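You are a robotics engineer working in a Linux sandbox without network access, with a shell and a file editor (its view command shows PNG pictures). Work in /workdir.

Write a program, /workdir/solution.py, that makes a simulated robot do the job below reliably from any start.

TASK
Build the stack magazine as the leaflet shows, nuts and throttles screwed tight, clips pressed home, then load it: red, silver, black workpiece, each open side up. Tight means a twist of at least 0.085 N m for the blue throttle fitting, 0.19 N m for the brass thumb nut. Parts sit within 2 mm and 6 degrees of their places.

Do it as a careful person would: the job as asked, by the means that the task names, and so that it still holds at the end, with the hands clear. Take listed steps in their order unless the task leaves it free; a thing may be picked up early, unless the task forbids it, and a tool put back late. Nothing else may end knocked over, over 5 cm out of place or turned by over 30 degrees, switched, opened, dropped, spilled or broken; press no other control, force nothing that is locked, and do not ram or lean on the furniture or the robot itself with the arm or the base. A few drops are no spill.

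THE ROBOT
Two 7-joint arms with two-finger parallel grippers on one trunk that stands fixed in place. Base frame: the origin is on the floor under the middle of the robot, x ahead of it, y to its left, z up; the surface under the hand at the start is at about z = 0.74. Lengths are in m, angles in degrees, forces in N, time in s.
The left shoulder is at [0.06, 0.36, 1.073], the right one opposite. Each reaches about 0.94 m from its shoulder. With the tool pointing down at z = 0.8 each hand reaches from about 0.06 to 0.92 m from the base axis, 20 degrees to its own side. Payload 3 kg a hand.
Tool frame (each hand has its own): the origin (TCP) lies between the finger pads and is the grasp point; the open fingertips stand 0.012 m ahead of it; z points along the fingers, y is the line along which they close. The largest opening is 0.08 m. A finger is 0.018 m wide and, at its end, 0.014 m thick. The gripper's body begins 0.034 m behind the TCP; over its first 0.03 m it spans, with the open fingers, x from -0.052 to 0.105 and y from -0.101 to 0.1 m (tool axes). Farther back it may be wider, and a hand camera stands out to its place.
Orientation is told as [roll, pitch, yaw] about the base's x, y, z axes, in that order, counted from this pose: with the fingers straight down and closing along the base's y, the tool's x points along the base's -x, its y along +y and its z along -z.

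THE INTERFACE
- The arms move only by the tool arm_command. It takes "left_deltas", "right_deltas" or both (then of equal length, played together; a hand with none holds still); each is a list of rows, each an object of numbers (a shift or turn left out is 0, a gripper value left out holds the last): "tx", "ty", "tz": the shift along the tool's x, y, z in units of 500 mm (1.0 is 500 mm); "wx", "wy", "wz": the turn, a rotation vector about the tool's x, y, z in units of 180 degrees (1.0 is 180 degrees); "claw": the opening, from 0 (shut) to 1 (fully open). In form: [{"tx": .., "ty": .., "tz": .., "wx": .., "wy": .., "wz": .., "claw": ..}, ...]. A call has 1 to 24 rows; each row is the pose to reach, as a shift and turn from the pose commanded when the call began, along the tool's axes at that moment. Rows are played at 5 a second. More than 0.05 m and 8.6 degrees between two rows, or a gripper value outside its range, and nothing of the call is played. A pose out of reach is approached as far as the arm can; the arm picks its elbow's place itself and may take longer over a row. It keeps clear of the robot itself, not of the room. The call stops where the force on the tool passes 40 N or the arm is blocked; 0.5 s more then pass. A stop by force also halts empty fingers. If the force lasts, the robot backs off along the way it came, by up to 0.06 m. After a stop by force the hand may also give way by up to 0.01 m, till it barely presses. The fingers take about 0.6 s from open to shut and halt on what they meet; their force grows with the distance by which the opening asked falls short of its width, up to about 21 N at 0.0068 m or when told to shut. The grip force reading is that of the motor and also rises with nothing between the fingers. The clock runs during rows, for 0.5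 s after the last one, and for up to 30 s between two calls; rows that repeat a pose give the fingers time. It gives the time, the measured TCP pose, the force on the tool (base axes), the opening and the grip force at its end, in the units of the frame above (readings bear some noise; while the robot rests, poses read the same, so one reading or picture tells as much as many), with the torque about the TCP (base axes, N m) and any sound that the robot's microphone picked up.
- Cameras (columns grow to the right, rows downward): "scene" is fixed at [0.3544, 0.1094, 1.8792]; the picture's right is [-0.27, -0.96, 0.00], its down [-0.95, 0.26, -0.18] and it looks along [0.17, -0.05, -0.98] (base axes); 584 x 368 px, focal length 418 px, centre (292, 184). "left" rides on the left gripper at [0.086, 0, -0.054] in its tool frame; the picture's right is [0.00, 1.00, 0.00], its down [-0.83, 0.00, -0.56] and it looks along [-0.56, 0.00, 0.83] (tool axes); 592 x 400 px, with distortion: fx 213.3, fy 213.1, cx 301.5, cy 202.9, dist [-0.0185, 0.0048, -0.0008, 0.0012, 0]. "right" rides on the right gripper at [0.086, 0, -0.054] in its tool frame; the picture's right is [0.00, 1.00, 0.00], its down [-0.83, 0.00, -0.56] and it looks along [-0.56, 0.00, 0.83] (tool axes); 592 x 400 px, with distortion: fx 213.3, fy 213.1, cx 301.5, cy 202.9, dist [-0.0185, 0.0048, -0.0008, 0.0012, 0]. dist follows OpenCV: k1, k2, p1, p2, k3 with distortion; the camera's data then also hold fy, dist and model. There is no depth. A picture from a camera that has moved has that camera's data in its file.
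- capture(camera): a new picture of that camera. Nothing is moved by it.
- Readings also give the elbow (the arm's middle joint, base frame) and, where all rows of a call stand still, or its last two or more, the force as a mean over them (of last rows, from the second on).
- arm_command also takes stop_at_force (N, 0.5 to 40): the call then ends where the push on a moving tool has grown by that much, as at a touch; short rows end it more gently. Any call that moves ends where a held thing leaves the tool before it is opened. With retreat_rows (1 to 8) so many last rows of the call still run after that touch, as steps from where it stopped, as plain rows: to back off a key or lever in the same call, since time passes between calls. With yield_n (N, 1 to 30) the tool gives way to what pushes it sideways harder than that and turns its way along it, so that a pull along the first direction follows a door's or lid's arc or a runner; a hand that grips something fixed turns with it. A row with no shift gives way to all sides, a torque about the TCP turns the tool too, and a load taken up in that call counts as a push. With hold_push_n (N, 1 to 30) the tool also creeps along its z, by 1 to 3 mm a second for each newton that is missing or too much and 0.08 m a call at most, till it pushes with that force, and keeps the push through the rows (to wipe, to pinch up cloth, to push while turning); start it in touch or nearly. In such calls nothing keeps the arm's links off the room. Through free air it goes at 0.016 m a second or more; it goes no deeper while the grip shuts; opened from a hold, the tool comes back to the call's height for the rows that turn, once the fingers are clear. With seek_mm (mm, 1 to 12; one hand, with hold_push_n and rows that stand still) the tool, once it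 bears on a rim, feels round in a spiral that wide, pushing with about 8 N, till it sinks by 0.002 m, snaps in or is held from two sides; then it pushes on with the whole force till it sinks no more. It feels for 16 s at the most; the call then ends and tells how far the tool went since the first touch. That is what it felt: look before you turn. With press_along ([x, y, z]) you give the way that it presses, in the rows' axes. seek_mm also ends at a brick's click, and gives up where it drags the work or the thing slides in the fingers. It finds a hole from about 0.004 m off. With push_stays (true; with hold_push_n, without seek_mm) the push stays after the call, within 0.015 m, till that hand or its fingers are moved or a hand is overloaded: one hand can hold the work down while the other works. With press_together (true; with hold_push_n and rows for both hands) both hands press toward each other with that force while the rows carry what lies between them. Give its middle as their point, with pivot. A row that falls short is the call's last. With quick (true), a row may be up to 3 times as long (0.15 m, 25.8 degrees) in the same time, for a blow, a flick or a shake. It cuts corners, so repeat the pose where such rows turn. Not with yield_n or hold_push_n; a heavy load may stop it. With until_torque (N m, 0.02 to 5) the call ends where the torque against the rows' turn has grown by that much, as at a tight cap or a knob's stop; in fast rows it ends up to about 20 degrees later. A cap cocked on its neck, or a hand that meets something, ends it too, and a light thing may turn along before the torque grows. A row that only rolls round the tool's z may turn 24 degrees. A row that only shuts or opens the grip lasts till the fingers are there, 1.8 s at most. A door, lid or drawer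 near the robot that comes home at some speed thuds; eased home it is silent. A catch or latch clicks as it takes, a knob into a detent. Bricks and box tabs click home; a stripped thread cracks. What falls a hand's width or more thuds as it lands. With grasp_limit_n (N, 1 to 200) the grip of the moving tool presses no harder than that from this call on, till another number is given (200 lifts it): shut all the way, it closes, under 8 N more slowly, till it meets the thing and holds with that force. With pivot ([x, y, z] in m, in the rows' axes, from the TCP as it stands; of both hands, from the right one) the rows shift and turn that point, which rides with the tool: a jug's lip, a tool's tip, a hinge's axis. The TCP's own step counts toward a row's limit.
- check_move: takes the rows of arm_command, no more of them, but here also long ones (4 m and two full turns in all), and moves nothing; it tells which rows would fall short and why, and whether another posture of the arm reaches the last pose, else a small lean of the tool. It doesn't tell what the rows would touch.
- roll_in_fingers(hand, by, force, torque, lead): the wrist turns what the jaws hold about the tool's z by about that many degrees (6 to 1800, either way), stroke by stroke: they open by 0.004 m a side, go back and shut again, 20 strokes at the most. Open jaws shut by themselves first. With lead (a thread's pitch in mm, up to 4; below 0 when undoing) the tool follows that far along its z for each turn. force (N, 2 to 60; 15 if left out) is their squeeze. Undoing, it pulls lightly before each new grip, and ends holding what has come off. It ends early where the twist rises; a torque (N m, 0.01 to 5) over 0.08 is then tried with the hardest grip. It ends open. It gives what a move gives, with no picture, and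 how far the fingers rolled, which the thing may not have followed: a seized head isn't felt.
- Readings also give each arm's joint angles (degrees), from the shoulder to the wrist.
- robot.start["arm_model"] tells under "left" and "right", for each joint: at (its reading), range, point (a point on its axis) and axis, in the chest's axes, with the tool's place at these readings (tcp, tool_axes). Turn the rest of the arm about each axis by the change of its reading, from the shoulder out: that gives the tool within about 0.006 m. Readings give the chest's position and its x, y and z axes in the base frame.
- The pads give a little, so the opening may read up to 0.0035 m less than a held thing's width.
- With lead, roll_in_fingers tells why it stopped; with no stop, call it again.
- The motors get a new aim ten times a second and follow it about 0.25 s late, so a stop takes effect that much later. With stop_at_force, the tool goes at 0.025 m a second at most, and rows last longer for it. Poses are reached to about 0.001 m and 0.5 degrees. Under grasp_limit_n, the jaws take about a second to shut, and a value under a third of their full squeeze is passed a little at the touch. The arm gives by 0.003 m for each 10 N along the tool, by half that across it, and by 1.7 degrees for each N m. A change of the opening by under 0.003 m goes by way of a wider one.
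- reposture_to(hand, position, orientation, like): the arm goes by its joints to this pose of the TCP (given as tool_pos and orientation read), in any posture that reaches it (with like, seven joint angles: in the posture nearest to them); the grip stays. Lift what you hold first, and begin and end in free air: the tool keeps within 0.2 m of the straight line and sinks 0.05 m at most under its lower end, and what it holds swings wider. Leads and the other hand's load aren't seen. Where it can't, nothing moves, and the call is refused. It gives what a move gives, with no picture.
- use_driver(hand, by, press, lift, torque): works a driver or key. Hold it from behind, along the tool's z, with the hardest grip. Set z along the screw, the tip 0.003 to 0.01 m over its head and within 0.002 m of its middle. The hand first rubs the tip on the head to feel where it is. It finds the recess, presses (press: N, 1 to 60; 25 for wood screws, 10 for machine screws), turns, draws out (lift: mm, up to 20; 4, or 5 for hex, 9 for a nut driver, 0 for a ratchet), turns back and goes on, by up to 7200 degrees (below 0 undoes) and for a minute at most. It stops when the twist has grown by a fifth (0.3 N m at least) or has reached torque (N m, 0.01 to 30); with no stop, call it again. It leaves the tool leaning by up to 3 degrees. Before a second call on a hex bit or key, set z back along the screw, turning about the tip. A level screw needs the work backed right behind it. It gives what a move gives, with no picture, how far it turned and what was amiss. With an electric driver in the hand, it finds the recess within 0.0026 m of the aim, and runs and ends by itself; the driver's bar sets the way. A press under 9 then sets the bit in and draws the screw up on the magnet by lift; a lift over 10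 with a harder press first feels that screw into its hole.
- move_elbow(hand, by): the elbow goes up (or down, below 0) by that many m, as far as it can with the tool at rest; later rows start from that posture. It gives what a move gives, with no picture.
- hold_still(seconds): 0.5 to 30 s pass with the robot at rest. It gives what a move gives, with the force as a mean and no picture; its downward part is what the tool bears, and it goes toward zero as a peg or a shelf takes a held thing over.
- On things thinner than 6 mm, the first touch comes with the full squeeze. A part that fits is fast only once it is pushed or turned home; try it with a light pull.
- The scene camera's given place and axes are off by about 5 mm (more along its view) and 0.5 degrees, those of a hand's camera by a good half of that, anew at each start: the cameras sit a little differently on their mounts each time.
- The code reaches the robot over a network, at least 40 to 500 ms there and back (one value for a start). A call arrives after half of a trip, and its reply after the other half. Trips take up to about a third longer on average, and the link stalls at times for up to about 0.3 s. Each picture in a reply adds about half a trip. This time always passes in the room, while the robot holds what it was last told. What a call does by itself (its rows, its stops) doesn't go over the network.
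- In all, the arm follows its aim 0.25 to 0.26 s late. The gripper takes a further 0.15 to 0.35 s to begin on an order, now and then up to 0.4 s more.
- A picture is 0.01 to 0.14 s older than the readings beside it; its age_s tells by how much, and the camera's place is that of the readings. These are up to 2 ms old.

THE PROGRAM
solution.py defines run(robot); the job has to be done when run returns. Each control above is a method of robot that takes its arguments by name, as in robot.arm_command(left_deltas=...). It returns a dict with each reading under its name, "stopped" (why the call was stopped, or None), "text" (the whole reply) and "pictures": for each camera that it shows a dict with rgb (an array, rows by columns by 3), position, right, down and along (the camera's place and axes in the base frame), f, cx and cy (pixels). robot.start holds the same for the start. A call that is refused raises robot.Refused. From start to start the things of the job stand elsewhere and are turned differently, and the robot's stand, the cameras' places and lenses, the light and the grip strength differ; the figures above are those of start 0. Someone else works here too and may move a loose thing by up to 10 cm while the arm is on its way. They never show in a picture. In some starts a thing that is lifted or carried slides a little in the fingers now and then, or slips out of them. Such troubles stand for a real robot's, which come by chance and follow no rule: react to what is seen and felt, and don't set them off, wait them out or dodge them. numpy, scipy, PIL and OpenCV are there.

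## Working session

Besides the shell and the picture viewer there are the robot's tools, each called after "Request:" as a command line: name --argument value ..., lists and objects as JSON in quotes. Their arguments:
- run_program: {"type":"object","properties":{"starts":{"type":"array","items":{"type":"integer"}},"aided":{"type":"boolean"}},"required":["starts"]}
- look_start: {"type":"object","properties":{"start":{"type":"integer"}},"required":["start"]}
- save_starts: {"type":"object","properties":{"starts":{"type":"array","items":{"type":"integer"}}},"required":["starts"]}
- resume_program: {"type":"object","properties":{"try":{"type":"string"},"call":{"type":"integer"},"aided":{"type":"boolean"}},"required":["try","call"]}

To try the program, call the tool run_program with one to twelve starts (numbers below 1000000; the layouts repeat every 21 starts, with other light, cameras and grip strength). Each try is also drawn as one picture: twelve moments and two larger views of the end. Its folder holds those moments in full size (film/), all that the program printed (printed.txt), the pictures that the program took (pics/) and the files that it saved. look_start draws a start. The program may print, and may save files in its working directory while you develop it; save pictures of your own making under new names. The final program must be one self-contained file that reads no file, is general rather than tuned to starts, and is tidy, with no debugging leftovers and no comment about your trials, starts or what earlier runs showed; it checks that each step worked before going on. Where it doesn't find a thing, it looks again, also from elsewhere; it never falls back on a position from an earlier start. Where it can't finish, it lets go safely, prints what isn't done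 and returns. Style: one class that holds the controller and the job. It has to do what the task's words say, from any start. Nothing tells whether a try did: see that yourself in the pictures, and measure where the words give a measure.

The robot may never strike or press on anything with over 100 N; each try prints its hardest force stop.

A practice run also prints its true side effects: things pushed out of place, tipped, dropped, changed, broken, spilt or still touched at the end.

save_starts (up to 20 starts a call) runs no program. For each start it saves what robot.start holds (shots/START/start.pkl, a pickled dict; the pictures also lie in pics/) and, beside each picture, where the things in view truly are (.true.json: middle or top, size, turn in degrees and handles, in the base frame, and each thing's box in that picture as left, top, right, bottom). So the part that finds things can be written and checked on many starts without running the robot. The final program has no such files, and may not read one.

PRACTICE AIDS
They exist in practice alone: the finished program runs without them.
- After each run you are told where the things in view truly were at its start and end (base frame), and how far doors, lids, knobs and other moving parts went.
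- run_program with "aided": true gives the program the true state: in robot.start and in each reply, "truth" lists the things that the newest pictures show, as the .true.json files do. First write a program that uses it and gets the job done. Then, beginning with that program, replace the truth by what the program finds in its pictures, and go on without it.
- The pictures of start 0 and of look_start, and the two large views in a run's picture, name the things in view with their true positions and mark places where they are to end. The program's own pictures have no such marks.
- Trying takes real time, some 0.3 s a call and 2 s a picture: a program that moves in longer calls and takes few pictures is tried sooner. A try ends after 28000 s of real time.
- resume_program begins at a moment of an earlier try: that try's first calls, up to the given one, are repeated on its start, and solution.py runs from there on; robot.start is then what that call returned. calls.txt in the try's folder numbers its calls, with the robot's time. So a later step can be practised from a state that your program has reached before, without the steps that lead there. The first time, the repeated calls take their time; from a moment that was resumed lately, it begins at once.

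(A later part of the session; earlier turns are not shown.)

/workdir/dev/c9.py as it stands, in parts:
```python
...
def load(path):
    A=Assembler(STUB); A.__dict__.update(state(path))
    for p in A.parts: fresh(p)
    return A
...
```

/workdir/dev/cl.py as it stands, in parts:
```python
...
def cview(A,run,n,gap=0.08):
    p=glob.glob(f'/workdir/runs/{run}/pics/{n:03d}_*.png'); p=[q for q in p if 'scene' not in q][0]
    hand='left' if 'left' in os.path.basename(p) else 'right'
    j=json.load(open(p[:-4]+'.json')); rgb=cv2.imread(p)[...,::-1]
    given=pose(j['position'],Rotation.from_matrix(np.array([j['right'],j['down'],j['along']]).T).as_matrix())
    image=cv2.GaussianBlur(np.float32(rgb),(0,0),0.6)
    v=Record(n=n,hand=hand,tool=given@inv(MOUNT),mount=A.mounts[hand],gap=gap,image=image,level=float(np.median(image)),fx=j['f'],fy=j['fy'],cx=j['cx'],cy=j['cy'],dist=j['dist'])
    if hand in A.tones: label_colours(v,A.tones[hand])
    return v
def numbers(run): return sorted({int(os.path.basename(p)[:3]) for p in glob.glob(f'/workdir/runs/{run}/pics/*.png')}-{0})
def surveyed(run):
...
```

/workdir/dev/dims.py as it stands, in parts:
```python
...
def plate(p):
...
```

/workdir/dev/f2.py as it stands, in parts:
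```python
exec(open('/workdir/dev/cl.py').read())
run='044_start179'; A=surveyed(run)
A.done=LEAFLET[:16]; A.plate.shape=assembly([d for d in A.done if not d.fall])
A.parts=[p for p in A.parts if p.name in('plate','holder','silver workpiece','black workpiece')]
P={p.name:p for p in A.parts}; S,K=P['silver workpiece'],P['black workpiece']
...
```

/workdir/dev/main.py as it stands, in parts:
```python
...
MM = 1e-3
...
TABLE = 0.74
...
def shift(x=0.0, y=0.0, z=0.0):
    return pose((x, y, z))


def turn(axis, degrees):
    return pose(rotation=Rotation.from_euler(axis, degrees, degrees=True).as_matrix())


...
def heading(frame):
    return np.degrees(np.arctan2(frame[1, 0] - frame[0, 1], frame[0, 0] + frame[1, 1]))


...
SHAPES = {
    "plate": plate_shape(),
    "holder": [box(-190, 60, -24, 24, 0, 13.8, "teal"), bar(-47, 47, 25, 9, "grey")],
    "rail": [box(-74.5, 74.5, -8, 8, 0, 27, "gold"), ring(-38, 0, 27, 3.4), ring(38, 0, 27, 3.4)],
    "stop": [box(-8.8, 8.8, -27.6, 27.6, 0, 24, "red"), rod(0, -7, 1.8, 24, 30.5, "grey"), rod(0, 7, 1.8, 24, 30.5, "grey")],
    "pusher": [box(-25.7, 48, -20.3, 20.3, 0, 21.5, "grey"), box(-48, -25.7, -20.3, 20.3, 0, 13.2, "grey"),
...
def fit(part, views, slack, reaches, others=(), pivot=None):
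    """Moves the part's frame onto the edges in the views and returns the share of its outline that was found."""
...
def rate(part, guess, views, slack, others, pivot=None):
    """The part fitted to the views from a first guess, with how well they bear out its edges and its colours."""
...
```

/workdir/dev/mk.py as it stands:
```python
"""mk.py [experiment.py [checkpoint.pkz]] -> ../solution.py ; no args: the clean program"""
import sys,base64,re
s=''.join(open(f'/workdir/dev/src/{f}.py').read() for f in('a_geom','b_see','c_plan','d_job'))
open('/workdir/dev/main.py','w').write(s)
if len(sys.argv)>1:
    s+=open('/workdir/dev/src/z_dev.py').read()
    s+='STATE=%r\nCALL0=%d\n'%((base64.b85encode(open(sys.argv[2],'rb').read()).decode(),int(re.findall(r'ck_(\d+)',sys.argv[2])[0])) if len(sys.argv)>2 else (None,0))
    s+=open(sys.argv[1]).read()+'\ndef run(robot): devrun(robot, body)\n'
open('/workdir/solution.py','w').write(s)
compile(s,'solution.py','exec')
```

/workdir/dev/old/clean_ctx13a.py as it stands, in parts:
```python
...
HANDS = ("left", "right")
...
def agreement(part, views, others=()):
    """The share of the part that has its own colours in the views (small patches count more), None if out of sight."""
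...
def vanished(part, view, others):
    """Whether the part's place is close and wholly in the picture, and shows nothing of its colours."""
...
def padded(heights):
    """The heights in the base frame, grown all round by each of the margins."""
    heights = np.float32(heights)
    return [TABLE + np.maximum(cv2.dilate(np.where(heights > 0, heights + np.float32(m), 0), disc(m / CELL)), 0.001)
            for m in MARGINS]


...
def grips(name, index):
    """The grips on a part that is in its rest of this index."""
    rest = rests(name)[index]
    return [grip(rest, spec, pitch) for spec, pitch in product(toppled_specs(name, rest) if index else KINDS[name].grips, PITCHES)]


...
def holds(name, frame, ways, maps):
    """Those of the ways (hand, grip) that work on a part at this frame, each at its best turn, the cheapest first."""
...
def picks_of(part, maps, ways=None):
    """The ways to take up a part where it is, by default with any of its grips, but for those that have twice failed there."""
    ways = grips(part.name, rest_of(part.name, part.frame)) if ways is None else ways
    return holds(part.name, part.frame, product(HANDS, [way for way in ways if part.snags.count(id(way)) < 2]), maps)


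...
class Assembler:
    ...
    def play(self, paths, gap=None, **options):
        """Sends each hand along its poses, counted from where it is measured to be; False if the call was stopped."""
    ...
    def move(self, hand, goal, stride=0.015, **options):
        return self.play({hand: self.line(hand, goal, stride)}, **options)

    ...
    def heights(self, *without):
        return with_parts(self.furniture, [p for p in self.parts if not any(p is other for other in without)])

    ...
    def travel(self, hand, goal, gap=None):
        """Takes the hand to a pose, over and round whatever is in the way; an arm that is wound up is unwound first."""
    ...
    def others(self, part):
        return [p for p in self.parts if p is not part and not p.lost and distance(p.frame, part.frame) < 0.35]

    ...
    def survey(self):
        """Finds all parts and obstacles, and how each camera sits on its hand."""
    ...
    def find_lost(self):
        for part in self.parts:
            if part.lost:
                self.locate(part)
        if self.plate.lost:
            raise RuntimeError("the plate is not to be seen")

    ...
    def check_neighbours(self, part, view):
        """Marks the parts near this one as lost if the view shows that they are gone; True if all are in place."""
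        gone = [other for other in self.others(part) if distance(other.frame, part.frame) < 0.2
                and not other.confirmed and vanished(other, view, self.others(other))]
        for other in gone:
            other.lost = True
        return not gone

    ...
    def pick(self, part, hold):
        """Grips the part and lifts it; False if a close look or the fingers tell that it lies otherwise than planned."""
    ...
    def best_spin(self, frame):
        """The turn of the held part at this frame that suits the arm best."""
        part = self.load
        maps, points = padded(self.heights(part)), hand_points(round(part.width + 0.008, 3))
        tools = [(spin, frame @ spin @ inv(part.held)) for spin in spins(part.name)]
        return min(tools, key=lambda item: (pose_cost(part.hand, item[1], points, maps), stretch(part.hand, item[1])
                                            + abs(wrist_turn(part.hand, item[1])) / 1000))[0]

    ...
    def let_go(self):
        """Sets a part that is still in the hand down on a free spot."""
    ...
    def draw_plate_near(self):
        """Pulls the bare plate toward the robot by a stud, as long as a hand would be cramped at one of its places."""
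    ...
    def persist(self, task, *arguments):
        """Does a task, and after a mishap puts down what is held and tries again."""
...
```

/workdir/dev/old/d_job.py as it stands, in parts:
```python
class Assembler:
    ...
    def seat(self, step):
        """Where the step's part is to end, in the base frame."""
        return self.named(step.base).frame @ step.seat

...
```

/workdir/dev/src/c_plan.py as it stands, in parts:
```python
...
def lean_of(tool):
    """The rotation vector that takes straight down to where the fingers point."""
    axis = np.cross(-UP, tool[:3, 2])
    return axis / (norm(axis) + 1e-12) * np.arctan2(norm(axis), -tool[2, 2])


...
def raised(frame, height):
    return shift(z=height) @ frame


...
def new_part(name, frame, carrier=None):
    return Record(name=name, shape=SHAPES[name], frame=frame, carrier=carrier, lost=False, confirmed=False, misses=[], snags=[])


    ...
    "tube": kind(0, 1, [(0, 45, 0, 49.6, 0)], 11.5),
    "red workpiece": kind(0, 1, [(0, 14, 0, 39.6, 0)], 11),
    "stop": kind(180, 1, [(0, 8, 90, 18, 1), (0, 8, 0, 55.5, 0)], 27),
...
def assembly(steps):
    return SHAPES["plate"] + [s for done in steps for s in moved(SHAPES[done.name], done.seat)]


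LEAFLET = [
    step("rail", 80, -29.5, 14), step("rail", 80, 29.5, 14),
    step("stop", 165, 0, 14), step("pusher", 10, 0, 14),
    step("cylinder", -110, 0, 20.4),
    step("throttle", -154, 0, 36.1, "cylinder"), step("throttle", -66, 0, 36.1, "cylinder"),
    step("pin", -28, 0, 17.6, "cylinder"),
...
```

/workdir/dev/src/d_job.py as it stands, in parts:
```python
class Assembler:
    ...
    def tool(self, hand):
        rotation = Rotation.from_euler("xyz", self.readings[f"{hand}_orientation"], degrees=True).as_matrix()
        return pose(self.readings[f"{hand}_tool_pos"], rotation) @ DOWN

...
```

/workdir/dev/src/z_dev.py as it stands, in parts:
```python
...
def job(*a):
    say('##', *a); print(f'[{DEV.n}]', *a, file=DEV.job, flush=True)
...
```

```bash
cd /workdir/dev; cat > g2.py <<'EOF'
exec(open('/workdir/dev/cl.py').read())
np.set_printoptions(precision=1,floatmode='fixed',sign='+')
W=['red workpiece','silver workpiece','black workpiece']
def analyse(run):
    A=surveyed(run); N=numbers(run); J={}
    for n in N[-45:]:
        p=glob.glob(f'/workdir/runs/{run}/pics/{n:03d}_*.json')[0]; J[n]=json.load(open(p))
    done=LEAFLET[:15]; seat=LEAFLET[14].seat
    downs=[n for n in J if abs(J[n]['along'][2]+.83)<.02 and min(abs(J[n]['position'][2]-TABLE-.154-.025*k) for k in range(3))<.004 and norm(np.array(J[n]['position'])[:2]-(A.plate.frame@seat)[:2,3])<.07]
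    last=np.array(J[downs[-1]]['position']); downs=[n for n in downs if norm((np.array(J[n]['position'])-last)[:2])<.006]
    out=[]
    for n in downs:
        k=int(round((J[n]['position'][2]-TABLE-.154)/.025)); v=cview(A,run,n); h=cview(A,run,N[N.index(n)-1],.0388)
        guess=shift(*J[n]['position'][:2],TABLE)@turn('z',heading(A.plate.frame))@shift(-.08)
        pl=Record(name='plate',shape=assembly(done),frame=guess)
        PL=max((rate(pl,guess@shift(.08)@turn('z',a)@shift(-.08),[v],(4,4,0,0,0,2),[]) for a in (0,-2,2,-4,4,-7,7)),key=lambda t:t.support)
        def rel(F,P): return (inv(P)@F)[:2,3]*1e3-[80,0]
        def tube(v,P,o=()): 
            t=Record(name='tube',shape=SHAPES['tube'],frame=P@seat); fit(t,[v],(1,1,0,0,0,.5),(7,5,3,2.5,2.5),[Record(shape=assembly(done[:-1]),frame=P),*o]); return t.frame
        def bridge(v,P,o=()):
            t=Record(name='bridge',shape=SHAPES['bridge'],frame=P@LEAFLET[11].seat); fit(t,[v],(1,1,0,0,0,.5),(3,2.5,2.5),[Record(shape=assembly(done[12:]),frame=P),*o]); return t.frame
        T=[Record(name=W[k],shape=SHAPES[W[k]][1:],frame=PL.frame@LEAFLET[15+k].seat@shift(x*MM,y*MM)) for x in(-1.5,0,1.5,3) for y in(-1,1)]
        s=[fit(t,[v],(2,2,.3,.5,.5,0),(3,2.5,2.5)) for t in T]; wp=T[int(np.argmax(s))]
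        held=new_part(W[k],shift(*h.tool[:2,3],TABLE+.109)); 
        held=max((rate(held,raised(held.frame,z),[h],(2,2,1.5,1,1,1),[],h.tool) for z in(0,-.004)),key=lambda t:t.support)
        P2=rate(pl,PL.frame,[h],(4,4,0,0,0,2),[held]).frame
        out.append(f'{run[9:]} {W[k][:3]} jaw {(inv(PL.frame)@h.tool)[:2,1]} lean {np.degrees(norm(lean_of(h.tool))):2.0f} | down: wp {rel(wp.frame,PL.frame)} tube {rel(tube(v,PL.frame),PL.frame)} br {rel(bridge(v,PL.frame),PL.frame)} | side: plate {rel(P2@seat,PL.frame)} tube {rel(tube(h,P2,[held]),P2)} held {rel(held.frame,P2)} z{(held.frame[2,3]-TABLE)*1e3-109:+.1f}')
    return out
for run in sys.argv[1:]:
    try: print('\n'.join(analyse(run)),flush=True)
    except Exception as e: print(run,'error',repr(e))
EOF
export OMP_NUM_THREADS=1 OPENBLAS_NUM_THREADS=1
(python g2.py $(ls ../runs | grep ^043) > g2a.out 2>&1 &  python g2.py $(ls ../runs | grep ^044) > g2b.out 2>&1; wait); cat g2a.out g2b.out
```

```text
167 red jaw [-0.3 -1.0] lean  1 | down: wp [-1.8 -1.1] tube [+0.2 +0.0] br [+0.0 +0.0] | side: plate [+0.2 -0.6] tube [+0.6 -0.8] held [+0.3 -1.7] z-0.4
167 sil jaw [-0.2 -1.0] lean  1 | down: wp [+1.7 -1.8] tube [+0.3 +0.0] br [+0.9 -0.1] | side: plate [+0.5 -0.4] tube [+0.7 -0.9] held [+0.4 -0.1] z-0.5
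167 bla jaw [-0.3 -1.0] lean  1 | down: wp [+1.0 +0.0] tube [+1.1 -0.1] br [+0.5 -0.2] | side: plate [-0.0 -0.4] tube [+0.7 -0.9] held [+0.4 -1.0] z-0.0
168 red jaw [-0.3 -1.0] lean  0 | down: wp [+3.0 +0.7] tube [+0.5 -0.1] br [+0.0 +0.0] | side: plate [-1.6 +0.5] tube [+0.7 -0.2] held [+0.1 -0.4] z+0.3
168 sil jaw [-0.3 -1.0] lean  1 | down: wp [+0.1 -0.2] tube [+1.1 +0.5] br [+0.3 +0.1] | side: plate [-0.3 +0.6] tube [+0.9 -0.2] held [+1.9 -0.7] z-0.5
168 bla jaw [-0.3 -1.0] lean  0 | down: wp [-0.6 +0.4] tube [+0.8 +0.2] br [+0.4 +0.3] | side: plate [-0.1 +0.5] tube [+0.6 -0.2] held [+1.3 +0.5] z+0.1
169 red jaw [-0.3 -1.0] lean  1 | down: wp [-0.1 -0.6] tube [+0.4 -0.2] br [+0.0 -0.0] | side: plate [+0.1 +0.1] tube [-0.1 -0.3] held [-0.5 -0.1] z+0.2
169 sil jaw [-0.3 -1.0] lean  1 | down: wp [+0.6 +0.7] tube [+0.2 -0.1] br [+0.4 -0.1] | side: plate [-0.3 +0.2] tube [+0.1 -0.3] held [+1.0 -0.6] z-0.2
169 bla jaw [-0.3 -1.0] lean  0 | down: wp [-0.2 -0.8] tube [+0.1 -0.1] br [+0.7 +0.3] | side: plate [+0.1 +0.3] tube [+0.0 -0.3] held [-2.1 +1.1] z-2.7
170 red jaw [-0.5 -0.9] lean  0 | down: wp [-1.8 -1.2] tube [+0.9 -0.6] br [-0.0 -0.0] | side: plate [-0.4 -0.2] tube [+0.3 -0.6] held [+0.3 +0.2] z-0.4
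170 sil jaw [-0.5 -0.9] lean  0 | down: wp [+0.7 -0.2] tube [+0.6 -0.4] br [+0.5 -0.5] | side: plate [-0.2 -0.4] tube [+0.4 -0.7] held [-0.4 +0.5] z-0.8
170 bla jaw [-0.5 -0.9] lean  0 | down: wp [+0.1 -1.4] tube [+0.2 -0.3] br [+0.5 -0.5] | side: plate [-0.3 +0.1] tube [+0.3 -0.6] held [-0.3 +0.6] z+0.3
171 red jaw [+0.5 -0.9] lean 40 | down: wp [-0.5 +1.1] tube [+0.8 -0.1] br [+0.0 +0.0] | side: plate [-0.9 -0.4] tube [-0.4 -0.7] held [-1.2 +0.1] z-1.1
171 sil jaw [-0.5 -0.9] lean  1 | down: wp [+0.9 +0.4] tube [+0.2 +0.2] br [-0.1 +0.2] | side: plate [-0.9 +0.2] tube [+0.3 -0.6] held [+1.7 -2.1] z-0.5
171 bla jaw [-0.5 -0.9] lean  0 | down: wp [+1.4 +0.3] tube [+1.1 +0.1] br [+0.7 +0.0] | side: plate [-0.0 +0.3] tube [+0.4 -0.4] held [+0.7 -2.0] z+0.3
172 red jaw [-0.5 -0.9] lean  0 | down: wp [+1.4 +0.7] tube [+0.7 +0.8] br [+0.0 -0.0] | side: plate [-0.0 +0.2] tube [+0.3 +0.4] held [+0.1 +0.3] z-4.5
172 sil jaw [-0.5 -0.9] lean  1 | down: wp [+1.1 +0.2] tube [+0.7 +0.3] br [+0.3 +0.0] | side: plate [+0.2 +0.2] tube [+0.7 -0.1] held [+0.8 -1.4] z-0.2
172 bla jaw [-0.5 -0.9] lean  1 | down: wp [+0.4 -0.2] tube [+0.5 +0.3] br [+0.2 +0.3] | side: plate [-0.5 -0.3] tube [+0.5 -0.0] held [+1.3 -0.5] z+0.4
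173 red jaw [-0.3 -1.0] lean  0 | down: wp [+3.0 +0.8] tube [+0.9 -0.1] br [+0.0 +0.0] | side: plate [-0.6 -0.7] tube [+0.3 -0.0] held [-0.1 +0.2] z+0.1
173 sil jaw [-0.3 -1.0] lean  0 | down: wp [-1.9 +0.7] tube [+0.2 +0.3] br [-0.1 -0.0] | side: plate [-0.3 +0.4] tube [+0.4 -0.1] held [+1.7 -0.3] z-0.8
173 bla jaw [-0.3 -1.0] lean  1 | down: wp [+0.2 -0.2] tube [+0.1 +0.2] br [-0.2 -0.1] | side: plate [-0.2 -0.6] tube [-0.2 -0.1] held [-0.1 +0.2] z+0.8
174 red jaw [-0.5 -0.9] lean  0 | down: wp [+1.4 +0.8] tube [-0.8 -0.7] br [+0.0 +0.0] | side: plate [+0.4 +0.3] tube [+1.0 +0.3] held [+0.7 +0.4] z-0.1
174 sil jaw [-0.5 -0.9] lean  1 | down: wp [+1.4 +0.6] tube [+0.8 -0.1] br [+0.5 -0.1] | side: plate [-0.1 +0.1] tube [+1.1 +0.2] held [+0.2 -0.2] z-0.5
174 bla jaw [-0.5 -0.9] lean  0 | down: wp [+1.0 -0.3] tube [+1.1 +0.3] br [+0.5 +0.3] | side: plate [+0.0 -0.1] tube [+0.8 +0.3] held [+0.5 +0.4] z+0.8
175 red jaw [-0.3 -1.0] lean  0 | down: wp [-1.3 +1.2] tube [-0.2 -0.2] br [+0.0 -0.0] | side: plate [+0.4 +1.0] tube [-0.9 -0.6] held [-0.1 -0.4] z+0.3
175 sil jaw [-0.3 -1.0] lean 30 | down: wp [-0.6 +1.6] tube [-0.2 -0.2] br [-0.0 -0.3] | side: plate [-0.3 +0.5] tube [-1.0 -0.5] held [-0.7 +0.2] z-0.2
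175 bla jaw [-0.3 -1.0] lean  1 | down: wp [-0.1 +0.5] tube [-0.4 -0.0] br [+0.1 -0.4] | side: plate [-0.3 +0.6] tube [-0.7 -0.3] held [-0.1 +0.2] z-0.0
176 red jaw [-0.5 -0.9] lean  0 | down: wp [-0.1 +0.6] tube [+0.1 -0.1] br [+0.0 -0.0] | side: plate [-0.7 +0.5] tube [-0.7 -0.5] held [+0.2 +0.0] z-0.4
176 sil jaw [-0.5 -0.9] lean  0 | down: wp [+0.3 -0.4] tube [-0.3 -0.0] br [-0.2 -0.4] | side: plate [-0.2 +0.5] tube [-0.8 -0.5] held [-0.5 +0.5] z-0.7
176 bla jaw [-0.5 -0.9] lean  1 | down: wp [-0.2 -0.4] tube [-0.4 +0.1] br [-0.1 -0.0] | side: plate [-0.4 +0.5] tube [-0.7 -0.4] held [-0.6 -0.1] z+0.3
177 red jaw [-0.5 -0.9] lean 20 | down: wp [-1.6 -1.1] tube [+0.7 -0.5] br [+0.0 +0.0] | side: plate [+0.6 -0.0] tube [+0.7 -0.5] held [+1.0 -0.1] z+0.3
177 sil jaw [-0.5 -0.9] lean  1 | down: wp [+2.8 -0.4] tube [+1.0 -0.2] br [+0.5 -0.3] | side: plate [+0.1 +0.1] tube [+0.6 -0.5] held [+0.7 -1.0] z-0.7
177 bla jaw [-0.5 -0.9] lean  1 | down: wp [+1.1 -0.3] tube [+0.3 -0.3] br [+0.6 -0.5] | side: plate [-0.3 +0.1] tube [+0.7 -0.5] held [+0.2 +0.4] z+0.4
178 red jaw [-0.0 +1.0] lean  0 | down: wp [-0.3 -0.9] tube [-0.2 +0.7] br [+0.0 +0.0] | side: plate [+0.0 -0.4] tube [-0.5 -0.2] held [-0.9 -1.1] z-0.2
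178 sil jaw [+0.3 -1.0] lean  1 | down: wp [+0.6 -0.4] tube [+0.3 -0.1] br [-0.1 -0.8] | side: plate [-0.2 -0.1] tube [+0.2 -0.1] held [+0.1 -0.2] z-0.8
178 bla jaw [-0.0 +1.0] lean 19 | down: wp [-0.2 -1.8] tube [-0.4 -0.5] br [+0.1 +0.1] | side: plate [+0.5 -0.5] tube [-0.1 -0.1] held [+0.8 -0.4] z-0.5
044_start179 error IndexError('list index out of range')
180 red jaw [+0.9 +0.5] lean 10 | down: wp [-0.4 -0.9] tube [-0.5 -0.1] br [+0.0 +0.0] | side: plate [-0.0 -0.8] tube [-0.0 +0.1] held [+0.7 +0.2] z+0.4
180 sil jaw [-0.3 -1.0] lean  1 | down: wp [+1.4 -0.9] tube [+0.8 +0.1] br [+0.4 +0.2] | side: plate [+0.3 -0.4] tube [+0.2 -0.3] held [+2.0 -0.3] z+0.9
180 bla jaw [-0.3 -1.0] lean  1 | down: wp [-0.4 +0.6] tube [+0.4 -0.0] br [+0.1 +0.2] | side: plate [+0.1 -0.2] tube [-0.0 -0.3] held [+0.8 +0.1] z+1.2
181 red jaw [-0.5 -0.9] lean  0 | down: wp [+3.5 -0.5] tube [+0.5 -1.4] br [-0.0 -0.0] | side: plate [+0.2 -0.1] tube [+0.3 +0.5] held [-0.2 +0.4] z-0.1
181 sil jaw [-0.5 -0.9] lean  1 | down: wp [+1.0 -1.3] tube [+0.9 +0.3] br [+0.4 +0.4] | side: plate [-0.2 -0.1] tube [+0.4 +0.4] held [+0.6 +0.8] z-0.7
181 bla jaw [-0.5 -0.9] lean  0 | down: wp [+1.3 -1.1] tube [+1.1 +0.2] br [+0.5 +0.6] | side: plate [-0.1 +0.0] tube [+0.5 -0.5] held [-0.6 +0.6] z+0.4
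182 red jaw [-0.2 -1.0] lean  0 | down: wp [-1.6 +1.0] tube [+0.3 +0.1] br [+0.0 -0.0] | side: plate [+0.0 +0.8] tube [-0.5 -0.2] held [+0.1 +0.1] z+0.3
182 sil jaw [-0.3 -1.0] lean  1 | down: wp [+1.3 +0.1] tube [+0.5 +0.2] br [+0.5 +0.1] | side: plate [+0.6 +1.2] tube [+0.0 -0.3] held [+2.8 -1.2] z+0.9
182 bla jaw [-0.3 -1.0] lean  1 | down: wp [+1.0 -0.4] tube [+0.1 +0.0] br [+0.5 -0.3] | side: plate [-0.3 +0.5] tube [-0.3 -0.2] held [-0.0 -0.1] z+0.2
183 red jaw [-0.3 -1.0] lean  0 | down: wp [+3.4 +1.2] tube [+0.4 -0.1] br [+0.0 -0.0] | side: plate [+0.6 +0.2] tube [+0.2 +0.0] held [-0.3 -0.0] z+0.5
183 sil jaw [-0.3 -1.0] lean  1 | down: wp [+1.9 +0.3] tube [+0.9 +0.1] br [+0.4 -0.4] | side: plate [+0.1 +0.1] tube [+0.6 -0.1] held [-0.2 -0.0] z-0.8
183 bla jaw [-0.3 -1.0] lean  0 | down: wp [+1.4 +0.9] tube [+0.8 +0.1] br [+0.5 -0.1] | side: plate [-0.0 +0.2] tube [+0.3 -0.0] held [+1.0 -0.2] z+0.2
184 red jaw [-0.5 -0.9] lean 20 | down: wp [+1.4 +0.8] tube [+0.9 +0.1] br [-0.0 +0.0] | side: plate [+0.2 +0.1] tube [+1.1 +0.1] held [+1.1 +0.1] z+0.6
184 sil jaw [-0.5 -0.9] lean  1 | down: wp [+1.0 +0.6] tube [+0.8 +0.2] br [+0.8 +0.1] | side: plate [-0.3 +0.3] tube [+0.7 +0.3] held [+0.5 -1.2] z+0.8
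184 bla jaw [-0.5 -0.9] lean  0 | down: wp [+1.0 +0.2] tube [+0.9 +0.4] br [+0.8 +0.3] | side: plate [-0.2 +0.2] tube [+0.6 +0.4] held [+0.9 -0.1] z+0.2
185 red jaw [-0.5 -0.9] lean  0 | down: wp [+0.2 -1.4] tube [-0.3 +0.4] br [-0.0 +0.0] | side: plate [+0.2 -0.3] tube [+1.1 -0.7] held [+2.2 -1.5] z+0.5
185 sil jaw [-0.5 -0.9] lean  1 | down: wp [-0.9 -1.0] tube [+0.6 +0.3] br [+0.4 -0.2] | side: plate [-0.4 +0.1] tube [+1.0 -0.7] held [+2.5 -1.5] z+0.9
185 bla jaw [-0.5 -0.9] lean  1 | down: wp [+1.8 -0.8] tube [+0.9 -0.4] br [+0.7 -0.0] | side: plate [-0.3 -0.4] tube [+0.8 -0.9] held [+0.8 -1.6] z+0.3
186 red jaw [-0.5 -0.9] lean  0 | down: wp [-1.4 +0.9] tube [+0.2 -0.6] br [-0.0 +0.0] | side: plate [-0.3 -0.4] tube [-0.4 -0.5] held [-0.8 -1.6] z+0.4
186 sil jaw [-0.5 -0.9] lean  1 | down: wp [+1.5 +0.8] tube [+0.6 -0.1] br [-0.2 +0.2] | side: plate [-0.4 +0.4] tube [-0.4 -0.6] held [-0.4 -0.1] z+0.2
186 bla jaw [-0.5 -0.9] lean  1 | down: wp [+0.2 +0.2] tube [+0.3 +0.2] br [-0.3 +0.3] | side: plate [-0.1 +0.4] tube [+0.0 -0.0] held [-0.4 +0.7] z+0.7
187 red jaw [-0.5 -0.9] lean  0 | down: wp [+1.8 +0.9] tube [+0.5 -0.4] br [+0.0 +0.0] | side: plate [-0.7 +0.2] tube [+0.1 -0.6] held [+0.8 -0.4] z+0.2
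187 sil jaw [-0.5 -0.9] lean  1 | down: wp [+1.0 -1.1] tube [+0.1 -0.3] br [-0.6 -0.1] | side: plate [-0.9 +0.4] tube [+0.2 -0.7] held [+1.1 -1.3] z-0.4
187 bla jaw [-0.5 -0.9] lean  0 | down: wp [+0.3 -0.2] tube [+0.1 -0.3] br [-0.5 -0.2] | side: plate [-0.9 +0.0] tube [+0.2 -0.6] held [+0.7 -0.3] z-0.2
188 red jaw [-0.3 -1.0] lean  0 | down: wp [+2.6 -0.9] tube [+0.9 -0.7] br [-0.0 +0.0] | side: plate [-0.7 -0.4] tube [-0.2 -0.8] held [-0.9 -0.8] z+0.7
188 sil jaw [-0.3 -1.0] lean  2 | down: wp [+0.2 -0.5] tube [+1.1 -0.8] br [+0.6 -0.7] | side: plate [-0.3 -0.1] tube [+0.3 -0.8] held [+1.7 -0.7] z+0.3
188 bla jaw [-0.0 -1.0] lean  1 | down: wp [+0.6 -0.2] tube [+0.8 -0.6] br [+0.5 -0.5] | side: plate [-0.6 -0.2] tube [+0.1 -0.6] held [+0.7 -1.1] z+0.2
189 red jaw [-0.3 -1.0] lean  0 | down: wp [+1.4 -1.1] tube [+0.9 -0.2] br [+0.0 +0.0] | side: plate [-0.3 -0.2] tube [+0.2 -0.7] held [-0.1 -0.8] z+0.1
189 sil jaw [-0.3 -1.0] lean  1 | down: wp [+0.3 +0.2] tube [+0.6 -0.4] br [+0.2 -0.4] | side: plate [-0.1 +0.5] tube [+0.3 -0.8] held [+0.8 -0.8] z-0.6
189 bla jaw [-0.3 -1.0] lean  1 | down: wp [-0.2 -0.4] tube [+0.3 -0.1] br [+0.3 -0.2] | side: plate [-0.4 +0.6] tube [+0.1 -0.7] held [+1.0 +0.1] z+0.4
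190 red jaw [-0.3 -1.0] lean  1 | down: wp [+1.5 -1.1] tube [+0.6 +0.1] br [-0.0 -0.0] | side: plate [+0.4 +0.7] tube [-0.3 +0.2] held [+0.3 +0.7] z-0.7
190 sil jaw [-0.3 -1.0] lean  1 | down: wp [+0.8 +0.6] tube [+0.4 +0.4] br [+0.3 +0.3] | side: plate [-0.2 +0.6] tube [+0.1 -0.0] held [+1.7 -0.4] z+0.6
190 bla jaw [-0.3 -1.0] lean  0 | down: wp [+0.4 +0.6] tube [+0.3 +0.1] br [+0.4 +0.2] | side: plate [+0.1 +0.6] tube [-0.0 +0.1] held [+0.7 -1.1] z+1.0
```

```bash
cd /workdir/dev; cp -r src old/src_ctx13
cat > f3.py <<'EOF'
exec(open('/workdir/dev/cl.py').read())
run='044_start179'; A=surveyed(run)
A.done=LEAFLET[:16]; A.plate.shape=assembly([d for d in A.done if not d.fall])
A.parts=[p for p in A.parts if p.name in('plate','holder','silver workpiece','black workpiece')]
P={p.name:p for p in A.parts}; S,K=P['silver workpiece'],P['black workpiece']
V=lambda *N:[cview(A,run,n) for n in N]
A.plate.frame=rate(A.plate,A.plate.frame,V(576),(8,8,0,0,0,4),[]).frame
S.frame=shift(.53,.07,.87); S.lost=True
for v in V(606,608,610,613): print(v.n,[(p.name,vanished(p,v,A.others(p)),agreement(p,[v],A.others(p))) for p in A.parts if p is not S])
EOF
python f3.py
cat > x6.py <<'EOF'
def body(A):
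    A.survey(); A.draw_plate_near()
    for k in (0, 1, 3, 11, 14, 15):
        A.persist(A.mount, LEAFLET[k])
    part = next(p for p in A.parts if p.name == 'black workpiece')
    way = grips(part.name, 0)[0]
    last = None
    for k in range(17):
        A.find_lost()
        maps = padded(A.heights(part))
        seat = A.plate.frame @ shift(-0.11, 0, 0.014)
        puts = holds(part.name, seat, product(HANDS, [way]), maps)
        picks = picks_of(part, maps, [way])
        both = [(a.cost + b.cost, a) for a in picks for b in puts if a.hand == b.hand]
        if not both:
            job('DROP no vertical way'); return
        hold = min(both, key=lambda t: t[0])[1]; hand = hold.hand
        ok = A.pick(part, hold)
        if last:
            d = last[1][:3, :3].T @ (part.frame - last[2])[:3, 3] * 1e3
            job('DROP', last[0], 'landed', d[:2].round(2).tolist(), 'ok' if ok else 'lost', 'tilt', last[3])
        last = None
        if not ok: continue
        if k == 16: break
        variant = ('plain', 'slow', 'tilt+', 'plain', 'slow', 'tilt-')[k % 6]
        try:
            seat = seat @ A.best_spin(seat)
            goal = raised(seat @ inv(part.held), 0.095) @ turn('y', {'tilt+': 2, 'tilt-': -2}.get(variant, 0))
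            A.travel(hand, goal)
            A.move(hand, goal, 0.003)
            if variant == 'slow':
                A.load = None
                A.play({hand: [A.tool(hand)] * 3}, 0, grasp_limit_n=1.5)
            F = A.tool(hand) @ part.held; T = A.tool(hand)
            A.load = None
            A.play({hand: [A.tool(hand)]}, part.width + 0.008, **({'grasp_limit_n': 200} if variant == 'slow' else {}))
            last = variant, T, F, (T[:3, :3].T @ F[:3, 2] * 57.3)[:2].round(1).tolist()
            part.frame = shift(*(F - seat)[:2, 3]) @ seat
        except RuntimeError as e:
            job('DROP trouble', e); A.let_go()
EOF
python mk.py x6.py
```

```text
606 [('plate', np.False_, np.float64(0.8055843655609766)), ('holder', False, np.float64(0.7989473684210525)), ('black workpiece', np.True_, np.float64(0.050746268656716415))]
608 [('plate', False, np.float64(0.8178099780418306)), ('holder', False, None), ('black workpiece', False, None)]
610 [('plate', False, np.float64(0.8256713150051612)), ('holder', False, np.float64(0.7602291325695583)), ('black workpiece', np.True_, np.float64(0.00960658737419945))]
613 [('plate', False, np.float64(0.8551965896360203)), ('holder', np.False_, np.float64(0.7468774436127185)), ('black workpiece', np.True_, np.float64(0.03548387096774192))]
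```

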